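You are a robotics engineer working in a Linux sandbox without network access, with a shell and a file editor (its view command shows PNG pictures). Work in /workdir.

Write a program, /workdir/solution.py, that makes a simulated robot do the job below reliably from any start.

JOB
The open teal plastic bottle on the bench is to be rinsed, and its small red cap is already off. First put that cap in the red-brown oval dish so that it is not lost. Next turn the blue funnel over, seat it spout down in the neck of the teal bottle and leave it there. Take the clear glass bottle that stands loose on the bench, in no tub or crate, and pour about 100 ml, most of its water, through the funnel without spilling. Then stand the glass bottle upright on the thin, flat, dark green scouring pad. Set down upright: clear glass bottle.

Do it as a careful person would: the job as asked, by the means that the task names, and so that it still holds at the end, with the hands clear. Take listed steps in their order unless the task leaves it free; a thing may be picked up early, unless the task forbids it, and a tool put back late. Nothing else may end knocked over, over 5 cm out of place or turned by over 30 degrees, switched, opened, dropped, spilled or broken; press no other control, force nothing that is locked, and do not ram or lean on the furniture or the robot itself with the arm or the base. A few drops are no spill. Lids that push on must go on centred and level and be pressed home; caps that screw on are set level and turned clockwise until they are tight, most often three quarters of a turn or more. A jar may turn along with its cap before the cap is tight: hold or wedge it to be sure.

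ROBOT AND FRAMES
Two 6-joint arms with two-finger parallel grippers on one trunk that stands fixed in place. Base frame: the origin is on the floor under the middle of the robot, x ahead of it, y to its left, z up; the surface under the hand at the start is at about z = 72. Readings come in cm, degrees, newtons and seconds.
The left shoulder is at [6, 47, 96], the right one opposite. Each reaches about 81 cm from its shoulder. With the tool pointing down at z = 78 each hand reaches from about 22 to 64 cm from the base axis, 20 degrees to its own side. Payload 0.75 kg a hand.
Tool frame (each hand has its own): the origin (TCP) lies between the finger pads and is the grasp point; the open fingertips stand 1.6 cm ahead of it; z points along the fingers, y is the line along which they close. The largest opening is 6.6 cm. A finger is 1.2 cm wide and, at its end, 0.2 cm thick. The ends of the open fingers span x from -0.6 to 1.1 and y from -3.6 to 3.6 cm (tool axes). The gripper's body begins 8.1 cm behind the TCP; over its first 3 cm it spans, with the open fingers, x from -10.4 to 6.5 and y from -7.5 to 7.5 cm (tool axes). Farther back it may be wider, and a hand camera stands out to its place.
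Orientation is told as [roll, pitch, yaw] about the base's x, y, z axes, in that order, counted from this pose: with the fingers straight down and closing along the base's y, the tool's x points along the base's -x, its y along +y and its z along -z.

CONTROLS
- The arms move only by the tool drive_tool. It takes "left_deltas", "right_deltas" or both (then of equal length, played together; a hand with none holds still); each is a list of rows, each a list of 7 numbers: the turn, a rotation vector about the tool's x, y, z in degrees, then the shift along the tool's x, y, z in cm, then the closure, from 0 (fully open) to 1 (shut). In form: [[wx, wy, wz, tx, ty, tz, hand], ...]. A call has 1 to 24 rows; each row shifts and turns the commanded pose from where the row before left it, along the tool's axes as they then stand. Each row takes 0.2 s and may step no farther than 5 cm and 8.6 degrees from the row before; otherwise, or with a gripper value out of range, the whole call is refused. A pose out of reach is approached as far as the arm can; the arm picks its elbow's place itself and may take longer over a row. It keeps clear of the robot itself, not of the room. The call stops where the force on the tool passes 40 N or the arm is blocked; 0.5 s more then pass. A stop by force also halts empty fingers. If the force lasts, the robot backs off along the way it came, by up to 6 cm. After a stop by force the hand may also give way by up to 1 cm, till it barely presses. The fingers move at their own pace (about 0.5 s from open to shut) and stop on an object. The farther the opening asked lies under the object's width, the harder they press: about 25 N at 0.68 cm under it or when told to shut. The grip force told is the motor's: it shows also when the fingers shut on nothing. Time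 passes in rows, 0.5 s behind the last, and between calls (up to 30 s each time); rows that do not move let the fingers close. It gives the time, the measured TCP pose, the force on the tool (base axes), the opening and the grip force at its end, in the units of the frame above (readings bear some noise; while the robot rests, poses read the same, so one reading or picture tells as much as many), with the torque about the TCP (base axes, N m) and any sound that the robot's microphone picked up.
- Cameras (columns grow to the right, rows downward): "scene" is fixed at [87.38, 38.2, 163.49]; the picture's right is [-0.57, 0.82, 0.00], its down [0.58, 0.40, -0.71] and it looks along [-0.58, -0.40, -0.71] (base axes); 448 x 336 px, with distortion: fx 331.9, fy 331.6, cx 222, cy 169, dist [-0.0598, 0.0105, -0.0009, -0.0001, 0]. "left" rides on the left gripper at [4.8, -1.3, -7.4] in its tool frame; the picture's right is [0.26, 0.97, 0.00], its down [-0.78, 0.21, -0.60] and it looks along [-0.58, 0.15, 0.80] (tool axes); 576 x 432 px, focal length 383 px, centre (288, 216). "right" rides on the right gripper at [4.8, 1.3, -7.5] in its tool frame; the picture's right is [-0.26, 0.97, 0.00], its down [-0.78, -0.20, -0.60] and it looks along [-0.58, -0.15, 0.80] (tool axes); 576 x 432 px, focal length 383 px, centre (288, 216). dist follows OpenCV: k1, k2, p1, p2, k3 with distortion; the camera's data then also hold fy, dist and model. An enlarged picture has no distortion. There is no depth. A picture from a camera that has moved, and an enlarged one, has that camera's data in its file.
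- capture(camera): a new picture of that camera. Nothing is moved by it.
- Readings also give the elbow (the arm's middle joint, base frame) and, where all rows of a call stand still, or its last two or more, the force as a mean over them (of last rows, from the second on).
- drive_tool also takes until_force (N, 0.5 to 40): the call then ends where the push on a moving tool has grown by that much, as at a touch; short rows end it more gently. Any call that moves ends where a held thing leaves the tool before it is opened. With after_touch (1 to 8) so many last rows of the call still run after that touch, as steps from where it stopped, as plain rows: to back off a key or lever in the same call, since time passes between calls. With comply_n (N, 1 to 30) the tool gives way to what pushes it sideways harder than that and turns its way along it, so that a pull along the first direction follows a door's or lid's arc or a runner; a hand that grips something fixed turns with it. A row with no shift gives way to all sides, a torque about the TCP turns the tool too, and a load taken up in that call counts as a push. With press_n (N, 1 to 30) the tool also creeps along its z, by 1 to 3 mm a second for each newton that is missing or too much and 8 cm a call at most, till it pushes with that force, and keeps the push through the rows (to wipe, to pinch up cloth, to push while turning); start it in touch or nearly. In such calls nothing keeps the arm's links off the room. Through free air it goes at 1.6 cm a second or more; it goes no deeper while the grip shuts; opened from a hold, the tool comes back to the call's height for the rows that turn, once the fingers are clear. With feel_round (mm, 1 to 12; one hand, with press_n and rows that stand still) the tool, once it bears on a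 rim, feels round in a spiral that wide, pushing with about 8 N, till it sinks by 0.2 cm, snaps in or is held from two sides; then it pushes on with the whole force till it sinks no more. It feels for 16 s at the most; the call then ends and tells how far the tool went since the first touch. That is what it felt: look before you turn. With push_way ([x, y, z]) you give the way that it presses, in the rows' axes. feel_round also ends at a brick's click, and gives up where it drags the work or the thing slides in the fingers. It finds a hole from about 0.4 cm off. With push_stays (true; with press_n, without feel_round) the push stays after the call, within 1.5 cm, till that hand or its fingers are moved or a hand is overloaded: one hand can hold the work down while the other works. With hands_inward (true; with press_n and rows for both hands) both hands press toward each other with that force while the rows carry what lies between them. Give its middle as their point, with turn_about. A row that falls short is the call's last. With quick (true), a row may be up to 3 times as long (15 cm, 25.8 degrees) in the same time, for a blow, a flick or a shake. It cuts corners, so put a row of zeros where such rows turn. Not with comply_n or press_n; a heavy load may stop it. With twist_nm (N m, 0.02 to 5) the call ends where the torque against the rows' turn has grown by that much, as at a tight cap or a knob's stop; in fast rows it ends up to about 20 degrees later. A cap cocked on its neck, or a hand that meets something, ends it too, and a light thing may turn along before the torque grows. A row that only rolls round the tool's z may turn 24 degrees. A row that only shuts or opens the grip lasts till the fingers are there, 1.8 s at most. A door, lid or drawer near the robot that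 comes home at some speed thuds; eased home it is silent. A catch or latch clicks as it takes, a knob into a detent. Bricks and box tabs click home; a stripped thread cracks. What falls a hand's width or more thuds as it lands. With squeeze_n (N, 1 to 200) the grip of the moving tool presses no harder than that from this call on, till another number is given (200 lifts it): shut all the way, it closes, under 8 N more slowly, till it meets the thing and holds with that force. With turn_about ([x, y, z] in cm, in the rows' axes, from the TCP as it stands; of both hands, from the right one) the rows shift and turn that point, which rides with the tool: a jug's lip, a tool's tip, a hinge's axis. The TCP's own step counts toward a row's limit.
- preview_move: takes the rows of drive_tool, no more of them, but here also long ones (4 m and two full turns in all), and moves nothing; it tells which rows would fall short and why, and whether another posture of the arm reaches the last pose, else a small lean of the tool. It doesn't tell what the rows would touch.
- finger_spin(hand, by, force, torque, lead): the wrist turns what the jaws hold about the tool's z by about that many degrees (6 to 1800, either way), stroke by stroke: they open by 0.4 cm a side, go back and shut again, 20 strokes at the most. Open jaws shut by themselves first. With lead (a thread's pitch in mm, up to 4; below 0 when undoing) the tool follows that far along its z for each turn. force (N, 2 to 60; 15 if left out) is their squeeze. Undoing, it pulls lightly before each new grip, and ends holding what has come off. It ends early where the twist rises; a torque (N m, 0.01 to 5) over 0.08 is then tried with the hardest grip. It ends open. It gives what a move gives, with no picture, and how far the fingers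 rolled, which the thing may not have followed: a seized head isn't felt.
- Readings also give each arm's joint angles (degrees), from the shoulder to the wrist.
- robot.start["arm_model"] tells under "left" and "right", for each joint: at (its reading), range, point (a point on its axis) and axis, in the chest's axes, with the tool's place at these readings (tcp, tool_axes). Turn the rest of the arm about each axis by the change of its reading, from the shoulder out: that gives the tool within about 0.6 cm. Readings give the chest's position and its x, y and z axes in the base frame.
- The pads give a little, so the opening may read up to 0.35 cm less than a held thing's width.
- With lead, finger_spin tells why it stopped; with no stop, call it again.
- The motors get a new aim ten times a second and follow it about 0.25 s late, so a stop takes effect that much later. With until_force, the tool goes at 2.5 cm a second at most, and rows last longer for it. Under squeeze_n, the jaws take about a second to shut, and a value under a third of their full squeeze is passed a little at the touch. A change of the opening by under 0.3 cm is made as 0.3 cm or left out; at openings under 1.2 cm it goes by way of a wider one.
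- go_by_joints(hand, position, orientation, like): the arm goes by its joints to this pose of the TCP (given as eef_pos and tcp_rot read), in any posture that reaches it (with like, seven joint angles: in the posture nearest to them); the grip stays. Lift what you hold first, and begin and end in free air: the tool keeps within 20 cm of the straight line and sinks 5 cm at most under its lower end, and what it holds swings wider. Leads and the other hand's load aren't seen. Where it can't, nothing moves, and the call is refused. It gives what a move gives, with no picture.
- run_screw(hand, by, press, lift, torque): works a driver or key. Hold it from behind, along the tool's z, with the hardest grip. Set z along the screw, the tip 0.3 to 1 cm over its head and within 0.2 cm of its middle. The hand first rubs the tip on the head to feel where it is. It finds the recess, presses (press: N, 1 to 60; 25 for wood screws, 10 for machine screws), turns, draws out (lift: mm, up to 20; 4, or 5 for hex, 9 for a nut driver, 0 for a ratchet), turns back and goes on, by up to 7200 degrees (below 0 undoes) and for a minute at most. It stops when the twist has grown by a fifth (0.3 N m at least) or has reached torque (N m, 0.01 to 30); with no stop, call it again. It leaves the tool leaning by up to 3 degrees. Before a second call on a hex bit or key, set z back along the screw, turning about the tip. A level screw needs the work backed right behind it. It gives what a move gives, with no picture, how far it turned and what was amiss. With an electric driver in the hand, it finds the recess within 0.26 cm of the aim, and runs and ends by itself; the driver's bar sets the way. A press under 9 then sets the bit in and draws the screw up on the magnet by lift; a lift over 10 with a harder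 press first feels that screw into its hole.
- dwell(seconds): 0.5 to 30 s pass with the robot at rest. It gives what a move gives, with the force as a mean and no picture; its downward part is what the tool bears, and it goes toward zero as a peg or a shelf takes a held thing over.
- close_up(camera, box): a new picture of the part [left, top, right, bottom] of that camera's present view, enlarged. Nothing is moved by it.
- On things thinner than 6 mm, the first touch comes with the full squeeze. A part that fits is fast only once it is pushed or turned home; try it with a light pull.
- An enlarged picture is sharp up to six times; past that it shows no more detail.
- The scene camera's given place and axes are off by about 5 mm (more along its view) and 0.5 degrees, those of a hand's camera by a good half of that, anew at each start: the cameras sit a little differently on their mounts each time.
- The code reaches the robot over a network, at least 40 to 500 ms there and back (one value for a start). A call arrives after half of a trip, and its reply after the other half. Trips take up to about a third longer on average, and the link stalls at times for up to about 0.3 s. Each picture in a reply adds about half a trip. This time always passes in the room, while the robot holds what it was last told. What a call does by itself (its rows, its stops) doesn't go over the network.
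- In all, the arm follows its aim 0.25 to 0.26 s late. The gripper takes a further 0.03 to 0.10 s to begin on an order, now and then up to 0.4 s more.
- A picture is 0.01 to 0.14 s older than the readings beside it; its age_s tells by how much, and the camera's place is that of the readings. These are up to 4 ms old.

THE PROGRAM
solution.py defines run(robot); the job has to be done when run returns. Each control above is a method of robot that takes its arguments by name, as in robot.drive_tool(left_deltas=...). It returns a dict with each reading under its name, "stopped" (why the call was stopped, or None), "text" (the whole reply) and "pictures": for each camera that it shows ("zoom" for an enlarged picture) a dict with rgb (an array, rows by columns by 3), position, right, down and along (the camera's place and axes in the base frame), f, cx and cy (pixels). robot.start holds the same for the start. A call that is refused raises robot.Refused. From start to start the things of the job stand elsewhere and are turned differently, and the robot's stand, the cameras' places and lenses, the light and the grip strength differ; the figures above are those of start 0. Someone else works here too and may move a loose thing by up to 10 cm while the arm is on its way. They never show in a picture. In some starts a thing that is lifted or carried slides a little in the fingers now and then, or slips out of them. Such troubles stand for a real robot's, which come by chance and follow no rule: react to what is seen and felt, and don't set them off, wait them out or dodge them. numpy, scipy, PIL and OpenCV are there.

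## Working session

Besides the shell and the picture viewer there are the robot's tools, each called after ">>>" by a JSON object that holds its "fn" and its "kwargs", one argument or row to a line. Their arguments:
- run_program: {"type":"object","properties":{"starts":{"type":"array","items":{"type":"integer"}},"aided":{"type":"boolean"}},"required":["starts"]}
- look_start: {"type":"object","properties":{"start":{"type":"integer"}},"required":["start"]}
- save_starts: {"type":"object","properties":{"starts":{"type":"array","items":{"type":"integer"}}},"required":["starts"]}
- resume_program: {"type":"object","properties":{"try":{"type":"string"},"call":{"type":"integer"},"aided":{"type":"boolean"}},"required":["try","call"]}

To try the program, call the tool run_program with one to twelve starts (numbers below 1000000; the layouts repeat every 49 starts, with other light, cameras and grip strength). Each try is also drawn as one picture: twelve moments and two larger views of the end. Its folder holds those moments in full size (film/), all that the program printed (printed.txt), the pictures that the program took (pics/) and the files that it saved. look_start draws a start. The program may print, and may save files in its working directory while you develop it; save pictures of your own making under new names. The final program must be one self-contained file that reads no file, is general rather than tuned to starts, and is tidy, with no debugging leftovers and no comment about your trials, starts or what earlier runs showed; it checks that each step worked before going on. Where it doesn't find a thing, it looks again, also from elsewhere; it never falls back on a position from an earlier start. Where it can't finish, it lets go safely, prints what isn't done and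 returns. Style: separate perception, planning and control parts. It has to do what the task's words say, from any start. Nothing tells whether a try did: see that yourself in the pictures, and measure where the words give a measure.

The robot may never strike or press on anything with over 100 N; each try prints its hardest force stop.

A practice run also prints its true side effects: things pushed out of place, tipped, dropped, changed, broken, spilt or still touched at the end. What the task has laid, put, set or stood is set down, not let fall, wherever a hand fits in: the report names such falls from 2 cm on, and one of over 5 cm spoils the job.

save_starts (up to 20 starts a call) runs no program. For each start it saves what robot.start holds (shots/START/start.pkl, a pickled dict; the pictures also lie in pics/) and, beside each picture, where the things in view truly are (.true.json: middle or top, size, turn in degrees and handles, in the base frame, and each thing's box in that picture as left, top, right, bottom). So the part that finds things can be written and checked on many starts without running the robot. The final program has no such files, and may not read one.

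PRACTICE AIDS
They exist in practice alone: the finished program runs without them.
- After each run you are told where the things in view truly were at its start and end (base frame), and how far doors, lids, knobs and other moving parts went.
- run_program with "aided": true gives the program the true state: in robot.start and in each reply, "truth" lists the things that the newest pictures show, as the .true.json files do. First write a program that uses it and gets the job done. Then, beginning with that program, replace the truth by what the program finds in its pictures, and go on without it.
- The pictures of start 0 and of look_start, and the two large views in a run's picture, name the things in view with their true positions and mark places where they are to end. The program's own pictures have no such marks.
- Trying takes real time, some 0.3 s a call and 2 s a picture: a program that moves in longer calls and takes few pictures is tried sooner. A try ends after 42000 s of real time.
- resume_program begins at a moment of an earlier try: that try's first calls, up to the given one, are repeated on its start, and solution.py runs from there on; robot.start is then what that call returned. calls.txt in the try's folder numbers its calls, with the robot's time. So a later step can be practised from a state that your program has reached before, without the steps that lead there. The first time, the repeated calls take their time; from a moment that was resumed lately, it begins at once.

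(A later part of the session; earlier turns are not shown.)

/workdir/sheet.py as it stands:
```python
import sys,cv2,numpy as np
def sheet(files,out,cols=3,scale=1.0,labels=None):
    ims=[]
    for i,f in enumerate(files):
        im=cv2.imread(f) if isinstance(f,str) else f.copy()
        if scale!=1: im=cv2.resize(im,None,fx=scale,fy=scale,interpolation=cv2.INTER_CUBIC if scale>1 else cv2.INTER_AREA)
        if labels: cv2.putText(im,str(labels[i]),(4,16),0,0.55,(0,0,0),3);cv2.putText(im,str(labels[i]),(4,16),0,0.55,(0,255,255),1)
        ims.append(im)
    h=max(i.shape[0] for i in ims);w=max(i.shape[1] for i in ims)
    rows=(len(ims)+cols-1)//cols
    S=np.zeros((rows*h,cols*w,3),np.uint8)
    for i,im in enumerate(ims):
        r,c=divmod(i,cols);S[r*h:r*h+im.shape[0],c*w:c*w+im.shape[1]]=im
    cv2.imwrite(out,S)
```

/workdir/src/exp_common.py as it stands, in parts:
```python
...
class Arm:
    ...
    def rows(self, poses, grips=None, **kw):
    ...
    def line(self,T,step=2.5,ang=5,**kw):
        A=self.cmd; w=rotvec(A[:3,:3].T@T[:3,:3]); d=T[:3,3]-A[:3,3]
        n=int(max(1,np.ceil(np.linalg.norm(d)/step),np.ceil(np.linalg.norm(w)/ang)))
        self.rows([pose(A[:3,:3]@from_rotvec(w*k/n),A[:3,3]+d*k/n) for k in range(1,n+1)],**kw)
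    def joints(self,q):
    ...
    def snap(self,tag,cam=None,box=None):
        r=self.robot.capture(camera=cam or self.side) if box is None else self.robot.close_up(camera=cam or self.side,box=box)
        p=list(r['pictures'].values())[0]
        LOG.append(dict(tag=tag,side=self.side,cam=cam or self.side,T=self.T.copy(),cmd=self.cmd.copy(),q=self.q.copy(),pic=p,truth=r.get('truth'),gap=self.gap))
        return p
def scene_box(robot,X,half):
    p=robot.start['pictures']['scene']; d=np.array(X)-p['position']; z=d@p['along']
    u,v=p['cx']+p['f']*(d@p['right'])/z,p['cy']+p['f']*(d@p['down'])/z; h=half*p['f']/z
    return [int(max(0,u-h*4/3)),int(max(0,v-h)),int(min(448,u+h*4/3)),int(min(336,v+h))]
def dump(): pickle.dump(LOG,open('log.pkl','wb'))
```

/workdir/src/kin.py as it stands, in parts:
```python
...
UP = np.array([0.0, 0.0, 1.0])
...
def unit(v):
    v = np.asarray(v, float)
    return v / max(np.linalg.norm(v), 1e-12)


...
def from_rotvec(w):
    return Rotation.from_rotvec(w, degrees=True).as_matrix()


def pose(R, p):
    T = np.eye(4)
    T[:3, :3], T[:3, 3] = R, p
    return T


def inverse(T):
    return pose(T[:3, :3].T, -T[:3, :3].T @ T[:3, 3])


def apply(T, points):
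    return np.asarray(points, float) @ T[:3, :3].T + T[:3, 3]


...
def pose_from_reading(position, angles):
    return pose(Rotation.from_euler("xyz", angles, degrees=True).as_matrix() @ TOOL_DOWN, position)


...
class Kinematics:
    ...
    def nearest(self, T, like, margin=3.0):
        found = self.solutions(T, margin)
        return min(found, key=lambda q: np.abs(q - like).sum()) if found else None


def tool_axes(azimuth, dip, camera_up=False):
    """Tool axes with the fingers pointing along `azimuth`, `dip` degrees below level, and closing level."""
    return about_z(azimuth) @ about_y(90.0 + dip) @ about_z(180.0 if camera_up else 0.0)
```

>>> {"fn": "run_program", "kwargs": {
  "starts": [0],
  "aided": true
}}

```text
start 0: the program ran to its end; ended at 20 s after 28 calls; force stops 0; side effects: none; picture: runs/006_start0/film.png
truly, at the start (base frame, cm): lid middle [32.0, 5.0, 73.4], turned -90.0 degrees; soap dish middle [26.9, 25.5, 73.5], turned -86.0 degrees; funnel middle [52.4, 21.7, 78.2], turned 67.0 degrees; thick bleach bottle middle [40.2, -0.2, 85.1], turned 60.0 degrees; dirty bottle middle [31.1, -30.5, 83.4], turned 172.0 degrees; scouring pad middle [61.1, -13.6, 72.3], its own corners [[57.5, -6.5, 72.3], [55.7, -18.8, 72.3], [64.4, -20.7, 72.5], [66.1, -8.3, 72.3]], 100% lying open
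truly, at the end (base frame, cm): lid middle [32.0, 5.0, 73.4], turned -90.0 degrees; soap dish middle [26.9, 25.5, 73.5], turned -86.0 degrees; funnel middle [52.4, 21.7, 78.2], turned 67.0 degrees; thick bleach bottle middle [40.2, -0.2, 85.1], turned 60.0 degrees; dirty bottle middle [31.1, -30.5, 83.4], turned 172.0 degrees; scouring pad middle [61.1, -13.6, 72.3], its own corners [[57.5, -6.5, 72.3], [55.7, -18.8, 72.3], [64.4, -20.7, 72.5], [66.1, -8.3, 72.3]], 100% lying open; clean bottle middle [59.6, -54.7, 84.2], turned 128.0 degrees
 left t 1.7 pos [ 25.61  13.8  115.43] err [ 0.25 -0.36 -0.57] [1.  0.6 0.1] q [ 59.5  10.4  58.2   0.  113.3  59.5] F [ 10.7 -18.1  13.5] gap 6.59
 left t 2.7 pos [ 25.61  13.77 115.3 ] err [ 0.25 -0.39 -0.7 ] [1.  0.6 0.1] q [ 59.5  10.4  58.5   0.  113.   59.5] F [ 10.6 -17.6  13.7] gap 6.59
 left t 3.7 pos [ 25.6   13.78 115.3 ] err [ 0.24 -0.38 -0.7 ] [1.  0.6 0.1] q [ 59.5  10.3  58.5   0.  113.   59.5] F [ 10.7 -17.2  11.9] gap 6.59
 left t 4.9 pos [ 25.26  14.37 119.17] err [-0.1   0.21  0.17] [-0.3 -0.2 -0.1] q [ 59.5  12.   47.9   0.  120.5  59.3] F [-10.2  16.5 -19.2] gap 6.59
 left t 7.7 pos [ 29.96  14.87 100.79] err [-0.04 -0.13  0.79] [-0.7 -0.6  0.3] q [53.3  8.  89.9  0.  81.3  8.6] F [ 1.6 -2.2  6.2] gap 6.59
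 left t 9.6 pos [30.22 14.79 86.73] err [ 0.22 -0.21  0.73] [-0.6 -0.6  0.1] q [ 5.310e+01  1.750e+01  1.051e+02 -1.000e-01  5.660e+01  8.200e+00] F [ 2.6 -2.   5.2] gap 6.59
 left t 11.7 pos [29.82 15.04 98.76] err [-0.18  0.04 -1.24] [ 1.2  0.9 -0.2] q [53.3  9.8 91.4  0.  80.4  8.1] F [-1.4 -0.6 -8.7] gap 6.59
joints to [ 28.6  -6.8 134.6  -0.2   2.2   0.2]
 left t 15.1 pos [42.2  26.93 94.59] err [-0.11 -0.27 -0.65] [0.1 1.3 0. ] q [ 28.9  -5.8 134.4   1.8   2.6  -1.1] F [13.1 -6.7 -3.1] gap 6.59
 left t 17.1 pos [45.36 25.4  85.23] err [-0.12 -0.07  0.24] [-0.3  0.7 -0. ] q [ 2.880e+01  3.130e+01  1.399e+02  1.000e-01 -7.060e+01  5.000e-01] F [-5.8  4.   9.2] gap 6.59
 left t 18.4 pos [45.38 25.3  82.26] err [-0.1  -0.17  0.27] [-0.3  0.6  0. ] q [ 29.   38.5 137.7   0.3 -75.8   0.4] F [-6.1  3.  10.9] gap 6.59
 left t 19.7 pos [49.64 22.89 81.43] err [-0.17 -0.22  0.31] [-0.5  0.4 -0. ] q [ 29.   41.9 127.1   0.2 -68.9   0.5] F [-9.1  3.8  8.9] gap 6.59
```

```bash
cd /workdir; cat > showlog.py <<'E'
import sys,pickle
from sheet import *
run=sys.argv[1]; L=pickle.load(open(f'{run}/log.pkl','rb'))
sel=[int(a) for a in sys.argv[2].split(',')] if len(sys.argv)>2 and sys.argv[2]!='all' else range(len(L))
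cols=int(sys.argv[3]) if len(sys.argv)>3 else 3
sc=float(sys.argv[4]) if len(sys.argv)>4 else 1
print([(i,l['tag'],l['cam']) for i,l in enumerate(L)])
sheet([np.ascontiguousarray(L[i]['pic']['rgb'][...,::-1]) for i in sel],'tmp/a.png',cols,sc,[f"{i} {L[i]['tag']}" for i in sel])
E
python3 showlog.py runs/006_start0 7,8,9,11,12,13,14,15,16
```

```text
[(0, 'map', 'scene'), (1, 'map', 'scene'), (2, 'map', 'scene'), (3, 'map', 'scene'), (4, 'start', 'left'), (5, 'a', 'left'), (6, 'b', 'left'), (7, 'c', 'left'), (8, 'd', 'left'), (9, 'd', 'scene'), (10, 'e', 'left'), (11, 'f', 'left'), (12, 'g', 'left'), (13, 'g', 'scene'), (14, 'h', 'left'), (15, 'i', 'left'), (16, 'i', 'scene')]
```

View /workdir/tmp/a.png

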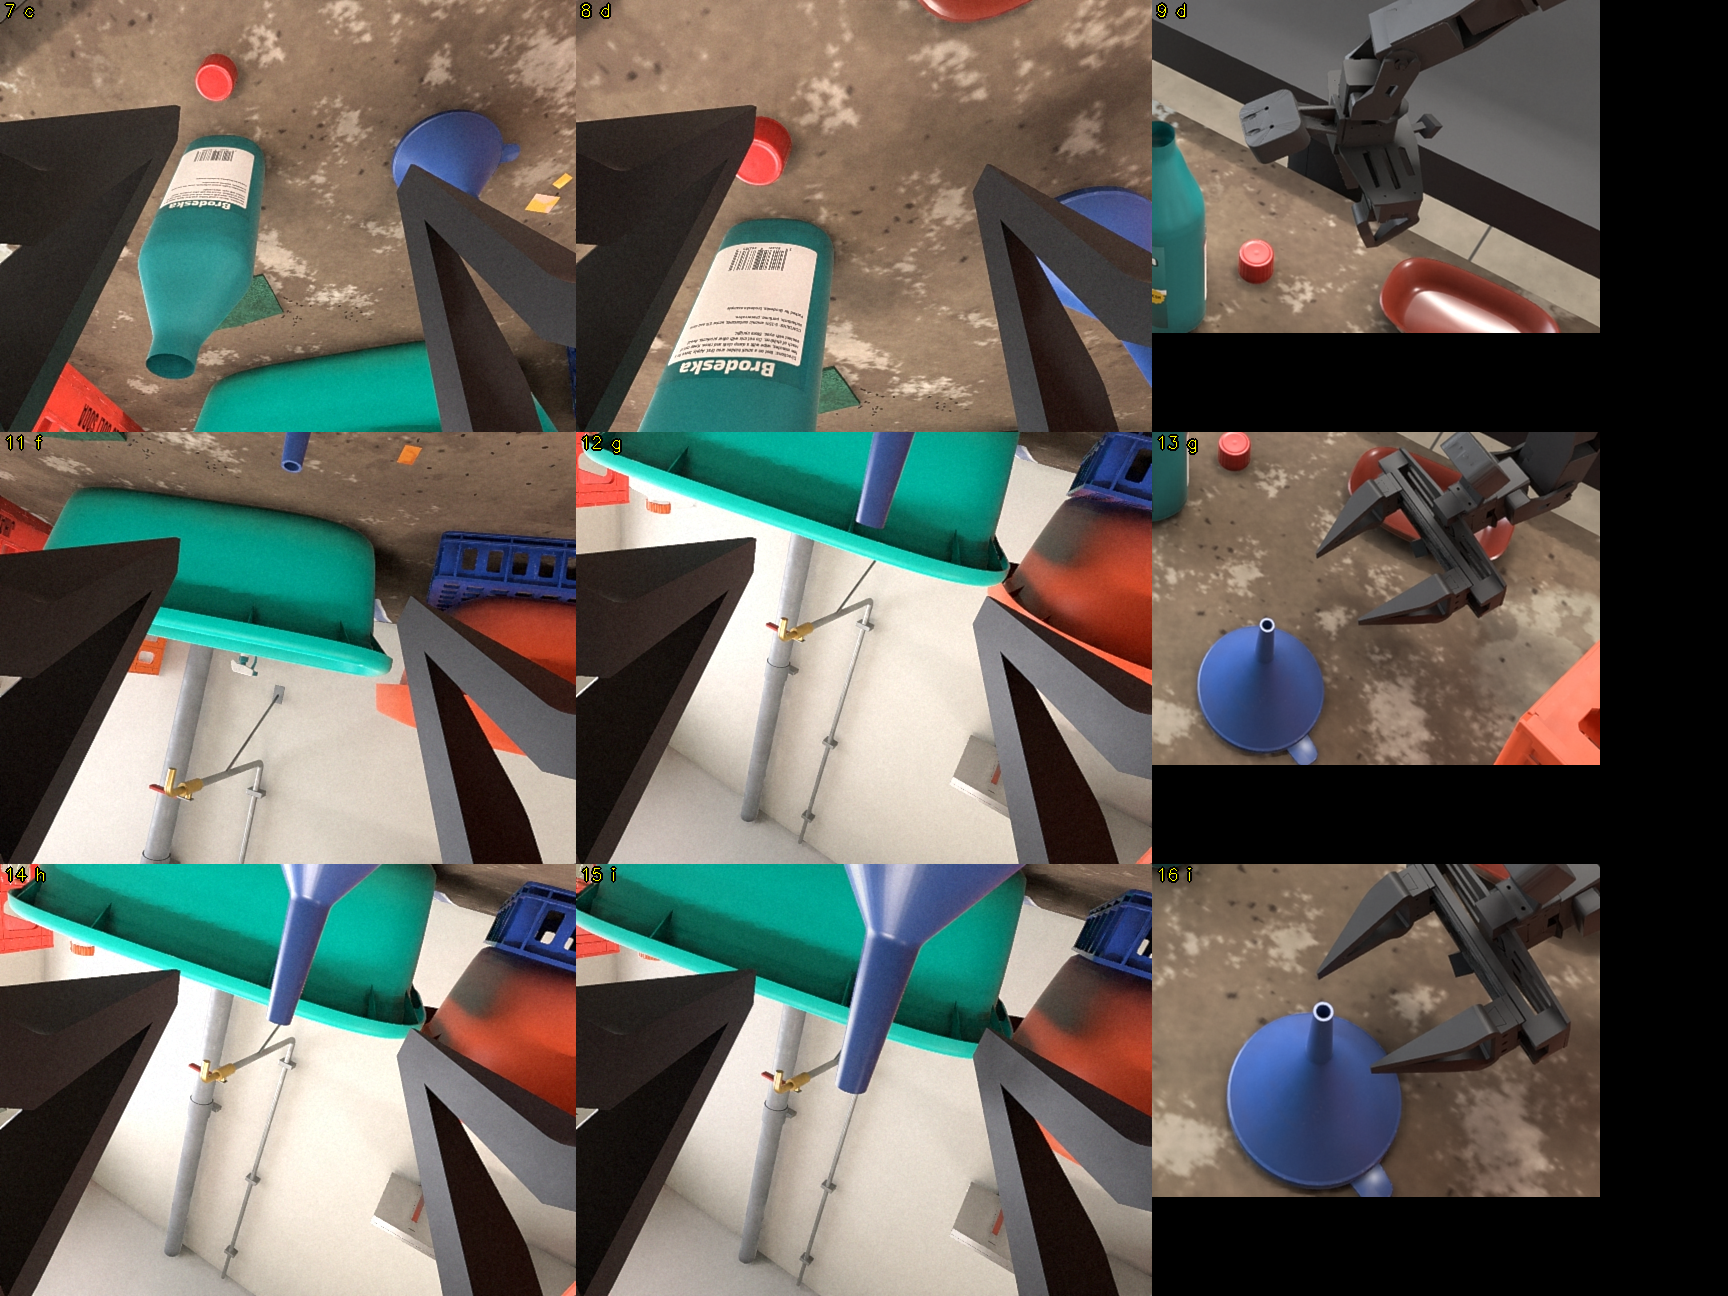

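```bash
cd /workdir; cat > src/cam.py <<'E'
import cv2

BENCH = 72.0


class View:
    """A picture with its camera; `frame` takes camera axes (right, down, along) to the base frame."""

    def __init__(self, picture):
        self.rgb = np.ascontiguousarray(picture["rgb"], np.uint8)
        axes = np.array([picture["right"], picture["down"], picture["along"]], float).T
        self.frame = pose(Rotation.from_matrix(axes).as_matrix(), picture["position"])
        self.f = float(picture["f"])
        self.K = np.array([[self.f, 0, picture["cx"]], [0, picture.get("fy", self.f), picture["cy"]], [0, 0, 1]], float)
        self.dist = np.array(picture.get("dist", np.zeros(5)), float)
        self.height, self.width = self.rgb.shape[:2]

    @property
    def eye(self):
        return self.frame[:3, 3]

    def project(self, points):
        """Pixels of points; those behind or far beside the camera land far outside the picture."""
        p = apply(inverse(self.frame), points)
        depth = np.maximum(p[..., 2], 1e-3)
        x, y = p[..., 0] / depth, p[..., 1] / depth
        k1, k2, p1, p2, _ = self.dist
        r2 = np.minimum(x * x + y * y, 1.5)
        gain = 1 + k1 * r2 + k2 * r2 * r2
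        x, y = np.clip(x, -20, 20), np.clip(y, -20, 20)
        u = x * gain + 2 * p1 * x * y + p2 * (r2 + 2 * x * x)
        v = y * gain + p1 * (r2 + 2 * y * y) + 2 * p2 * x * y
        return np.stack([self.K[0, 0] * u + self.K[0, 2] - 0.5, self.K[1, 1] * v + self.K[1, 2] - 0.5], -1)

    def rays(self, pixels):
        flat = np.asarray(pixels, float).reshape(-1, 1, 2) + 0.5
        xy = cv2.undistortPoints(flat, self.K, self.dist).reshape(-1, 2)
        d = np.c_[xy, np.ones(len(xy))] @ self.frame[:3, :3].T
        return (d / np.linalg.norm(d, axis=1, keepdims=True)).reshape(np.shape(pixels)[:-1] + (3,))

    def on_level(self, pixels, z):
        d = self.rays(pixels)
        return self.eye + d * ((z - self.eye[2]) / np.minimum(d[..., 2:], -1e-3))

    def shows(self, points, border=0):
        uv = self.project(points)
        return np.all((uv >= border) & (uv <= np.array([self.width - 1, self.height - 1]) - border), axis=-1)
E
cat > dev.py <<'E'
import pickle,json,sys
exec(open('/workdir/src/kin.py').read()); exec(open('/workdir/src/cam.py').read())
from sheet import sheet
np.set_printoptions(precision=2,suppress=True,linewidth=170)
E
cat > t1.py <<'E'
from dev import *
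from scipy.optimize import least_squares
L=pickle.load(open('runs/006_start0/log.pkl','rb'))
res=0.15
xs=np.arange(15,85,res); ys=np.arange(-50,50,res)
G=np.stack(np.meshgrid(xs,ys,indexing='ij'),-1); G=np.concatenate([G,np.full(G.shape[:2]+(1,),72.)],-1)
def ortho(v):
    uv=v.project(G).astype(np.float32); ok=v.shows(G,2)
    g=cv2.cvtColor(v.rgb,cv2.COLOR_RGB2GRAY)
    o=cv2.remap(g,uv[...,0],uv[...,1],cv2.INTER_CUBIC); return o*ok,ok
sift=cv2.SIFT_create(contrastThreshold=0.015)
def feats(v):
    o,ok=ortho(v)
    k,d=sift.detectAndCompute(o,cv2.erode(ok.astype(np.uint8),np.ones((7,7))))
    p=np.array([[15+a.pt[1]*res,-50+a.pt[0]*res,72] for a in k]); return p,d,o
M=[feats(View(l['pic'])) for l in L[:4]]
P=np.vstack([m[0] for m in M]); D=np.vstack([m[1] for m in M]); print(len(P))
ims=[np.max([m[2] for m in M],0)]
for l in L[4:]:
    if l['cam']=='scene': continue
    v=View(l['pic'])
    try: p,d,o=feats(v)
    except Exception as e: continue
    if len(p)<5: continue
    dist=np.linalg.norm(d[:,None]-D[None],axis=-1) if len(d)*len(D)<1e5 else np.sqrt(np.maximum(0,(d**2).sum(1)[:,None]+(D**2).sum(1)[None]-2*d@D.T))
    far=np.linalg.norm(p[:,None]-P[None],axis=-1)>10
    dist[far]=1e9; j=dist.argmin(1); good=dist.min(1)<220
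    if good.sum()<6: print(l['tag'],'few'); continue
    uv=v.project(p[good]); X=P[j[good]]
    ok,rv,tv,inl=cv2.solvePnPRansac(X,uv+.5,v.K,None,reprojectionError=3,iterationsCount=500,flags=cv2.SOLVEPNP_IPPE)
    if not ok: print(l['tag'],'fail');continue
    inl=inl.ravel(); F0=v.frame.copy()
    def f(x):
        v.frame=pose(from_rotvec(x[:3])@F0[:3,:3],F0[:3,3]+x[3:]); return (v.project(X[inl])-uv[inl]).ravel()
    s=least_squares(f,np.zeros(6),loss='soft_l1'); f(s.x)
    Tt=v.frame@inverse(F0)@l['T']
    print(l['tag'],len(p),good.sum(),len(inl),'rms',np.std(s.fun).round(2),'rot',s.x[:3],'tcp err',Tt[:3,3]-l['T'][:3,3],'wrist',apply(Tt,[0,0,-20])-apply(l['T'],[0,0,-20]))
    if l['tag'] in 'start c':ims.append(o)
sheet([cv2.cvtColor(i.astype(np.uint8),cv2.COLOR_GRAY2BGR) for i in ims[:3]],'tmp/a.png',3,0.8)
E
python3 t1.py
```

```text
4543
start 2365 553 77 rms 1.84 rot [-0.75 -1.79  0.53] tcp err [-0.42 -1.15  0.32] wrist [-1.05 -0.89  0.31]
a 2270 485 76 rms 0.28 rot [-1.4  -1.25  0.08] tcp err [-0.11 -0.62  0.88] wrist [-0.55 -0.13  0.89]
b 2453 527 200 rms 0.29 rot [-1.47 -0.85  0.2 ] tcp err [ 0.19 -0.54  0.91] wrist [-0.1  -0.03  0.9 ]
c 1747 395 75 rms 0.26 rot [-1.05 -0.91 -0.2 ] tcp err [-0.05 -0.49  1.03] wrist [-0.37 -0.12  1.02]
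d 958 259 16 rms 0.24 rot [-1.62 -0.9  -0.25] tcp err [-0.19 -0.61  0.87] wrist [-0.5  -0.04  0.85]
e 1627 432 37 rms 0.98 rot [30.51 66.03  0.98] tcp err [ 36.96 -17.92  -0.4 ] wrist [ 54.08 -25.62 -14.91]
f 508 51 14 rms 0.14 rot [-1.04 -1.65 -1.82] tcp err [-0.43  0.61  0.17] wrist [-0.56  1.26 -0.35]
h few
i few
```

```bash
cd /workdir; cat > t2.py <<'E'
from dev import *
from collections import defaultdict
S=defaultdict(list)
for s in [0,5,11,16,23,26,29,31,32,45,48]:
    d=pickle.load(open(f'shots/{s}/start.pkl','rb'))
    tr={t['name']:t for t in json.load(open(f'shots/{s}/pics/000_scene.true.json'))['things']}
    for c,p in d['pictures'].items():
        v=View(p); hsv=cv2.cvtColor(v.rgb,cv2.COLOR_RGB2HSV_FULL).astype(float)*[360/256,1,1]
        for n,z,r in (('lid',74,1),('soap dish',74,1),('funnel',76,2),('thick bleach bottle',93,1),('scouring pad',72.3,2),('dirty bottle',76.5,1)):
            X=np.array(tr[n]['centre']); X[2]=z
            if not v.shows(X,4): continue
            u,w=v.project(X).round().astype(int)
            px=hsv[w-r:w+r+1,u-r:u+r+1].reshape(-1,3); px[:,0]=(px[:,0]+30)%360-30
            S[n].append((s,c[0],np.median(px,0).round().astype(int).tolist()))
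for n in S: print(n,S[n])
E
python3 t2.py
python3 -c "
from sheet import *
ids=[5,16,23,31,1,9,13,30,40]
sheet([f'shots/{i}/pics/000_{c}.png' for i in ids for c in ('left','right')],'tmp/a.png',6,0.55,[i for i in ids for c in 'lr'])"
```

```text
lid [(0, 's', [3, 131, 254]), (0, 'l', [13, 100, 199]), (5, 's', [184, 74, 85]), (5, 'l', [28, 68, 123]), (11, 's', [1, 168, 179]), (11, 'l', [1, 183, 212]), (16, 's', [4, 173, 197]), (16, 'r', [31, 80, 125]), (16, 'l', [24, 89, 155]), (23, 's', [1, 156, 206]), (23, 'l', [1, 176, 231]), (26, 's', [3, 163, 142]), (26, 'r', [6, 156, 139]), (26, 'l', [27, 91, 107]), (29, 's', [4, 127, 217]), (29, 'l', [30, 76, 134]), (31, 's', [1, 170, 198]), (31, 'r', [30, 78, 101]), (31, 'l', [24, 93, 127]), (32, 's', [7, 122, 133]), (45, 's', [169, 120, 96]), (45, 'r', [28, 88, 119]), (45, 'l', [25, 101, 123]), (48, 's', [7, 163, 105]), (48, 'r', [10, 136, 117]), (48, 'l', [6, 178, 179])]
soap dish [(0, 's', [11, 33, 253]), (0, 'l', [8, 161, 174]), (5, 's', [7, 150, 113]), (11, 's', [7, 93, 124]), (11, 'l', [7, 157, 127]), (16, 's', [7, 118, 112]), (16, 'l', [8, 160, 152]), (23, 's', [6, 62, 156]), (23, 'l', [7, 166, 125]), (26, 's', [8, 73, 167]), (26, 'l', [8, 173, 115]), (29, 's', [17, 59, 200]), (29, 'l', [8, 175, 99]), (31, 's', [7, 53, 168]), (31, 'l', [7, 161, 140]), (32, 's', [7, 66, 114]), (45, 's', [10, 158, 126]), (45, 'l', [8, 181, 127]), (48, 's', [8, 100, 146]), (48, 'l', [10, 169, 196])]
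funnel [(0, 's', [228, 126, 82]), (0, 'l', [222, 133, 203]), (5, 's', [221, 152, 187]), (5, 'l', [221, 162, 167]), (11, 's', [222, 162, 99]), (11, 'l', [224, 137, 174]), (16, 's', [221, 147, 121]), (16, 'l', [224, 133, 155]), (23, 's', [222, 164, 102]), (23, 'r', [252, 17, 62]), (23, 'l', [221, 155, 219]), (26, 's', [219, 165, 88]), (26, 'r', [0, 19, 56]), (26, 'l', [224, 133, 124]), (29, 's', [224, 147, 76]), (29, 'l', [222, 134, 172]), (31, 's', [248, 104, 61]), (31, 'l', [222, 158, 163]), (32, 's', [224, 147, 113]), (32, 'l', [221, 161, 175]), (45, 's', [228, 127, 63]), (45, 'r', [37, 41, 38]), (45, 'l', [222, 139, 101]), (48, 's', [222, 142, 95]), (48, 'r', [17, 31, 48]), (48, 'l', [222, 140, 181])]
thick bleach bottle [(0, 's', [177, 172, 92]), (0, 'l', [24, 39, 63]), (5, 's', [187, 143, 183]), (11, 's', [184, 169, 75]), (11, 'l', [179, 179, 102]), (16, 's', [176, 165, 64]), (16, 'r', [60, 29, 22]), (16, 'l', [180, 162, 174]), (23, 's', [179, 171, 88]), (23, 'r', [183, 142, 32]), (26, 's', [180, 194, 84]), (26, 'r', [179, 160, 115]), (26, 'l', [11, 105, 39]), (29, 's', [177, 181, 92]), (29, 'l', [120, 7, 39]), (31, 's', [181, 159, 95]), (31, 'r', [181, 182, 116]), (31, 'l', [34, 51, 30]), (32, 's', [180, 165, 114]), (45, 's', [177, 170, 81]), (45, 'r', [30, 46, 34]), (45, 'l', [181, 142, 160]), (48, 's', [172, 150, 80]), (48, 'r', [180, 226, 44]), (48, 'l', [34, 33, 70])]
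scouring pad [(0, 's', [146, 90, 104]), (0, 'r', [0, 13, 61]), (0, 'l', [13, 73, 57]), (5, 's', [156, 101, 97]), (5, 'l', [7, 43, 50]), (11, 's', [158, 98, 73]), (11, 'l', [10, 70, 44]), (16, 's', [142, 89, 80]), (16, 'r', [145, 100, 91]), (16, 'l', [30, 31, 39]), (23, 's', [152, 97, 90]), (23, 'r', [158, 104, 93]), (23, 'l', [10, 61, 52]), (26, 's', [150, 100, 87]), (26, 'r', [150, 103, 74]), (26, 'l', [13, 94, 38]), (29, 's', [152, 101, 78]), (29, 'l', [174, 149, 90]), (31, 's', [150, 97, 83]), (31, 'r', [143, 97, 71]), (31, 'l', [24, 44, 34]), (32, 's', [149, 94, 81]), (32, 'l', [30, 28, 54]), (45, 's', [143, 96, 87]), (45, 'r', [148, 97, 84]), (45, 'l', [20, 107, 42]), (48, 's', [138, 86, 83]), (48, 'r', [145, 96, 79]), (48, 'l', [18, 71, 69])]
dirty bottle [(0, 's', [41, 85, 117]), (5, 's', [55, 69, 156]), (5, 'r', [37, 67, 111]), (11, 's', [48, 140, 89]), (16, 's', [34, 94, 86]), (16, 'r', [35, 104, 95]), (23, 's', [44, 90, 102]), (23, 'r', [37, 80, 138]), (26, 's', [49, 149, 104]), (26, 'r', [35, 103, 100]), (29, 's', [51, 100, 107]), (29, 'r', [52, 147, 239]), (31, 's', [46, 160, 134]), (31, 'r', [37, 85, 82]), (32, 's', [44, 136, 107]), (45, 's', [41, 219, 70]), (45, 'r', [51, 131, 105]), (48, 's', [44, 177, 129]), (48, 'r', [35, 101, 83])]
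```

View /workdir/tmp/a.png

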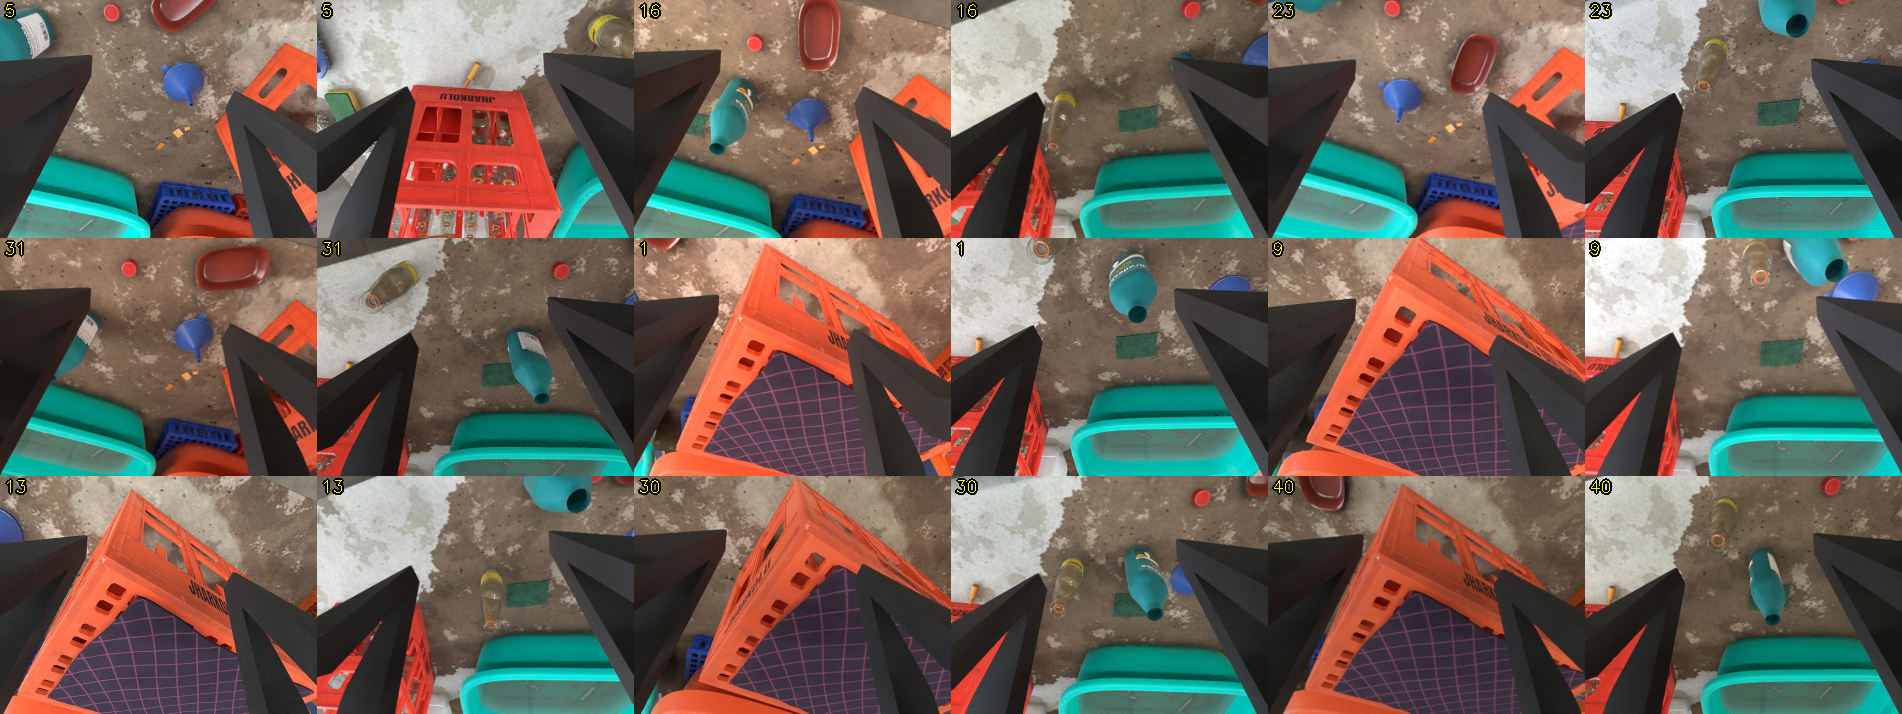

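```bash
cd /workdir; cat >> src/exp_common.py <<'E'
def cam_box(A,X,half):
    p=A.robot.start['pictures'][A.side]; s=A.side
    F0=inverse(pose_from_reading(A.robot.start[s+'_eef_pos'],A.robot.start[s+'_tcp_rot']))@View(p).frame
    v=View(p); v.frame=A.T@F0
    u,w=v.project(np.array(X,float)); h=half*v.f/np.linalg.norm(v.eye-X)
    return [int(max(0,u-h*4/3)),int(max(0,w-h)),int(min(576,u+h*4/3)),int(min(432,w+h))]
def azim(A,X): return np.degrees(np.arctan2(X[1]-A.kin.shoulder[1],X[0]-A.kin.shoulder[0]))
E
cat > src/e2.py <<'E'
def run(robot):
    tr={t['name']:np.array(t['centre']) for t in robot.start['truth']}
    L=Arm(robot,'left'); R=Arm(robot,'right')
    g=tr['dirty bottle']; t=tr['thick bleach bottle']
    R.snap('g','scene',scene_box(robot,g,11))
    R.snap('t','scene',scene_box(robot,t+[0,0,8],8))
    az=azim(R,g); d=np.array([np.cos(np.radians(az)),np.sin(np.radians(az)),0])
    R.joints(R.kin.nearest(pose(tool_axes(az,60),g-20*d+[0,0,20]),R.q))
    R.line(pose(tool_axes(az,40),g-17*d+[0,0,2]))
    R.rows([R.cmd],[0.0])
    R.snap('g1')
    R.snap('g1lo',None,cam_box(R,g-[0,0,5],7))
    R.snap('g1hi',None,cam_box(R,g+[0,0,6],7))
    az=azim(L,t); d=np.array([np.cos(np.radians(az)),np.sin(np.radians(az)),0])
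    L.joints(L.kin.nearest(pose(tool_axes(az,50),t-20*d+[0,0,20]),L.q))
    L.line(pose(tool_axes(az,40),t-20*d+[0,0,8]))
    L.snap('t1')
    L.snap('t1hi',None,cam_box(L,t+[0,0,10],5))
    L.line(pose(tool_axes(az,80),t-8*d+[0,0,24]))
    L.snap('t2')
    L.snap('t2hi',None,cam_box(L,t+[0,0,13],3))
    dump()
E
cat src/kin.py src/cam.py src/exp_common.py src/e2.py > solution.py
```

```text
(no output)
```

>>> {"fn": "run_program", "kwargs": {
  "starts": [16],
  "aided": true
}}

```text
start 16: the program ran to its end; ended at 15 s after 15 calls; force stops 0; side effects: none; picture: runs/007_start16/film.png
truly, at the start (base frame, cm): lid middle [37.0, 5.0, 73.4], turned -90.0 degrees; soap dish middle [32.0, 19.5, 73.5], turned 15.0 degrees; funnel middle [55.2, 22.7, 78.2], turned -68.0 degrees; thick bleach bottle middle [51.7, 3.0, 85.1], turned -157.0 degrees; dirty bottle middle [50.5, -32.2, 83.4], turned 0.0 degrees; scouring pad middle [66.1, -13.7, 72.3], its own corners [[62.5, -6.5, 72.3], [60.7, -18.9, 72.3], [69.4, -20.7, 72.5], [71.1, -8.3, 72.3]], 100% lying open
truly, at the end (base frame, cm): lid middle [37.0, 5.0, 73.4], turned -90.0 degrees; soap dish middle [32.0, 19.5, 73.5], turned 15.0 degrees; funnel middle [55.2, 22.7, 78.2], turned -68.0 degrees; thick bleach bottle middle [51.7, 3.0, 85.1], turned -157.0 degrees; dirty bottle middle [50.5, -32.2, 83.4], turned 0.0 degrees; scouring pad middle [66.1, -13.7, 72.3], its own corners [[62.5, -6.5, 72.3], [60.7, -18.9, 72.3], [69.4, -20.7, 72.5], [71.1, -8.3, 72.3]], 100% lying open; marble opener middle [53.5, -62.0, 72.9], turned -131.0 degrees; clean bottle middle [64.6, -54.7, 84.2], turned 128.0 degrees; clean bottle middle [62.5, -61.6, 84.2], turned 9.0 degrees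; clean bottle middle [71.3, -56.9, 84.2], turned 156.0 degrees; clean bottle middle [69.2, -63.5, 84.2], turned 32.0 degrees
joints to [ 18.4 -36.2 132.    0.   54.2  -0. ]
 right t 3.8 pos [ 31.69 -38.32 103.38] err [ 0.17  0.19 -0.02] [ 0.6  0.8 -0.1] q [ 18.1 -35.4 131.3   1.   54.7  -0.3] F [10.1  3.8  7.2] gap 6.59
 right t 6.3 pos [ 34.62 -37.33  85.77] err [0.25 0.23 0.37] [ 1.  -0.3  0.3] q [ 17.9  -4.2 162.6  -2.4 -29.    2.3] F [4.8 0.3 8.8] gap 6.59
 right t 7.0 pos [ 34.66 -37.42  85.71] err [0.29 0.14 0.31] [ 0.9 -0.4 -0.3] q [ 18.2  -3.9 162.6  -0.9 -29.4   1.4] F [ 5.1 -0.4  9.5] gap 6.59
joints to [ 43.9  -8.9 110.7   0.   38.1   0. ]
 left t 10.9 pos [ 37.36  16.92 104.37] err [ 0.07  0.05 -0.73] [ 0.6  1.3 -0.1] q [ 43.5  -8.1 110.7   1.1  38.6  -1. ] F [ 10.8 -10.8   3. ] gap 6.59
 left t 12.7 pos [37.48 16.65 94.  ] err [ 0.19 -0.22  0.9 ] [-0.7 -0.4  0.1] q [ 43.9  -1.  131.5   1.7  -1.2  -1.5] F [ 0.7 -0.9  6.9] gap 6.59
 left t 15.2 pos [ 45.77   8.95 108.98] err [-0.17  0.4  -0.12] [-1.4 -1.   0.2] q [ 43.7  43.1  17.6   0.3 107.7   0. ] F [-12.5  10.8  -6.3] gap 6.59
```

```bash
cd /workdir; python3 showlog.py $(ls -d runs/*_start16|tail -1) all
```

```text
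[(0, 'g', 'scene'), (1, 't', 'scene'), (2, 'g1', 'right'), (3, 'g1lo', 'right'), (4, 'g1hi', 'right'), (5, 't1', 'left'), (6, 't1hi', 'left'), (7, 't2', 'left'), (8, 't2hi', 'left')]
```

View /workdir/tmp/a.png

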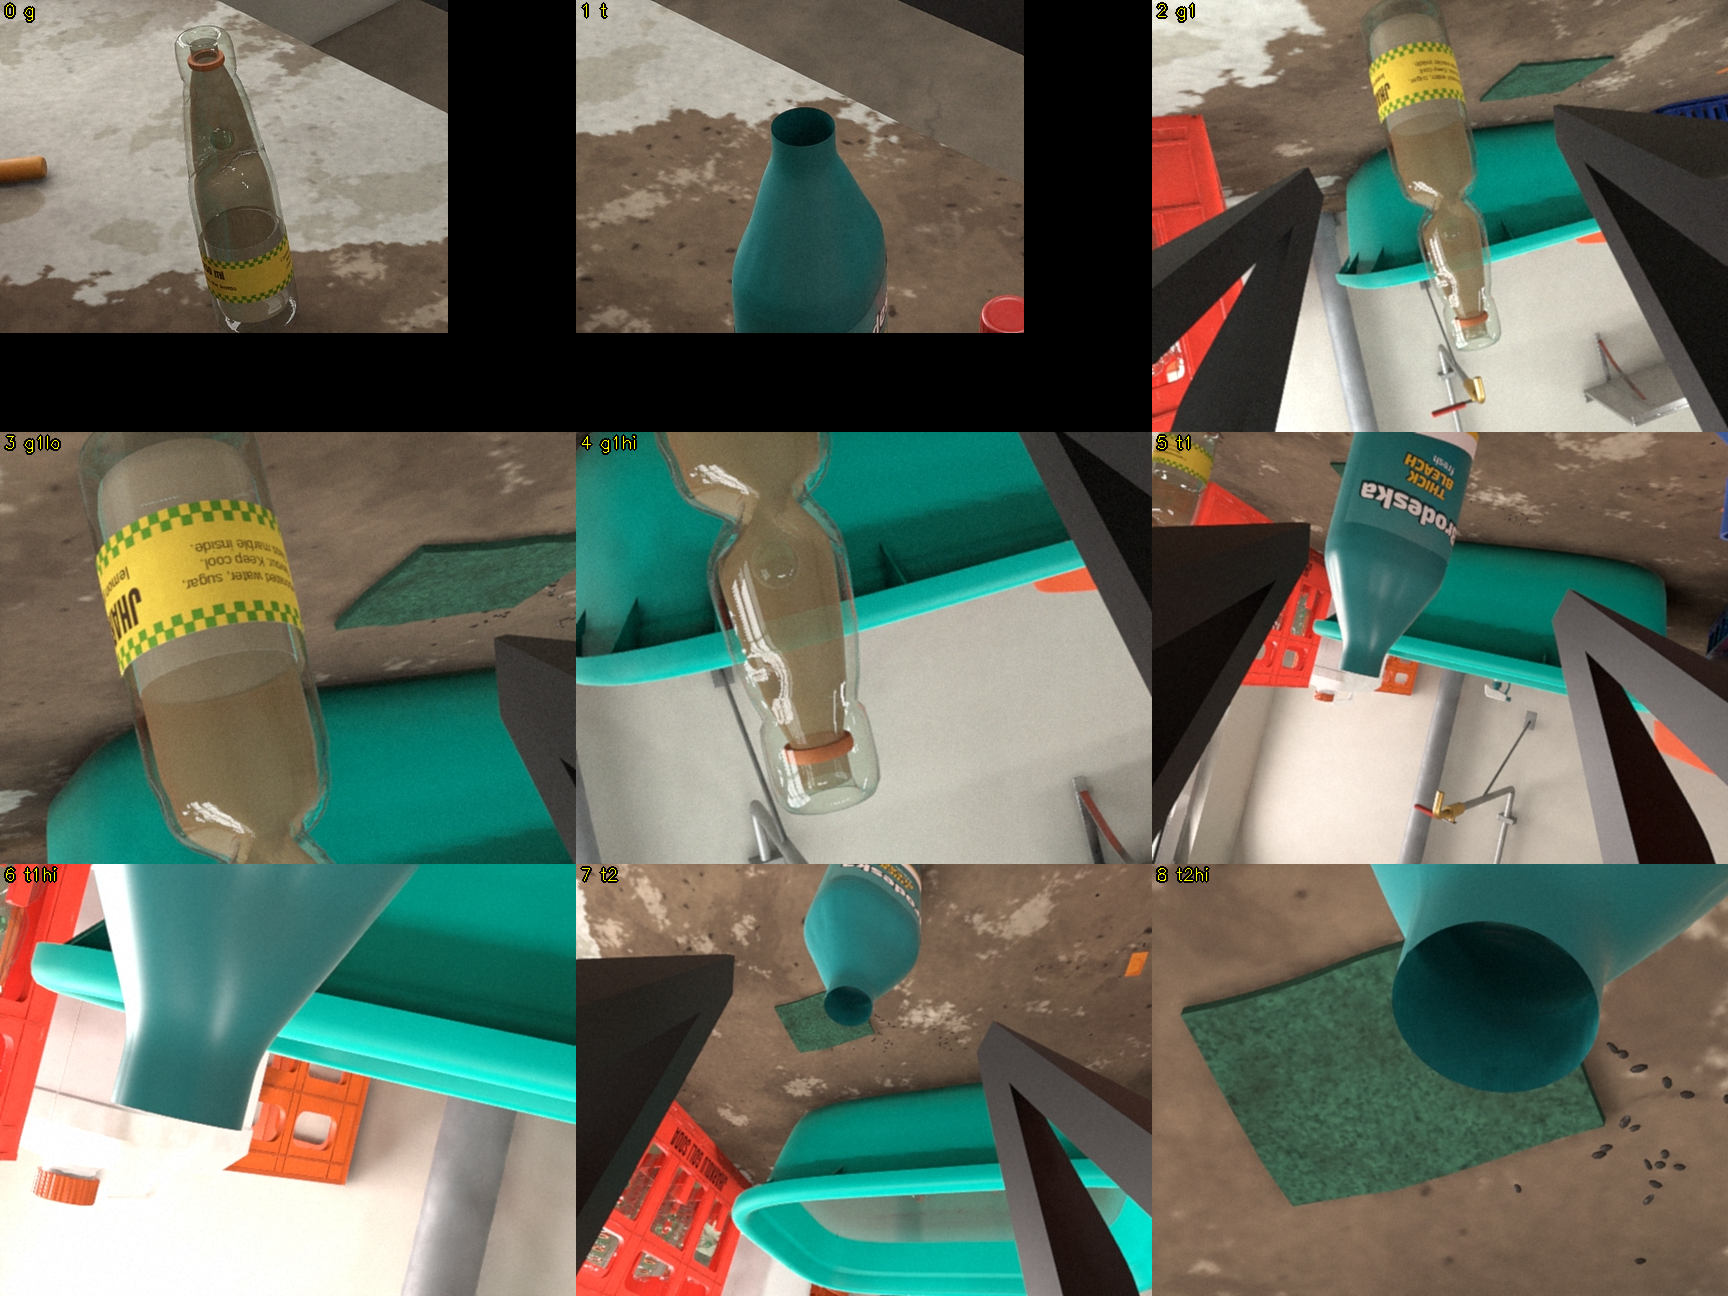

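```bash
cd /workdir; cat >> dev.py <<'E'
def rectify(v,base,z0,z1,half,ppc=40,axis=UP,grid=True):
    base=np.array(base,float); side=unit(np.cross(base-v.eye,axis))
    zs=np.arange(z1,z0,-1/ppc); ys=np.arange(-half,half,1/ppc)
    G=base+zs[:,None,None]*axis+ys[None,:,None]*side
    uv=v.project(G).astype(np.float32)
    im=cv2.remap(np.ascontiguousarray(v.rgb[...,::-1]),uv[...,0],uv[...,1],cv2.INTER_CUBIC)
    if grid:
        for z in range(int(np.ceil(z0)),int(z1)+1):
            r=int(round((z1-z)*ppc)); cv2.putText(im,str(z),(0,r+4),0,.4,(255,255,0),1)
            for y in range(-int(half),int(half)+1): cv2.circle(im,(int(round((y+half)*ppc)),r),1,(0,0,255) if y==0 else (255,255,0),-1)
    return im
E
python3 - <<'E'
from dev import *
L=pickle.load(open('runs/007_start16/log.pkl','rb'))
g=[50.5,-32.2,72]; t=[51.7,3,72]
ims=[rectify(View(L[i]['pic']),g,-2,27,4,36) for i in (2,3,4,0)]+[rectify(View(L[i]['pic']),t,-2,27,5.5,36) for i in (5,)]
cv2.imwrite('tmp/a.png',np.hstack(ims))
for i in (2,0,5): print(View(L[i]['pic']).eye)
E
```

```text
[ 25.81 -39.    86.7 ]
[ 97.02  46.   144.18]
[30.31 21.82 94.92]
```

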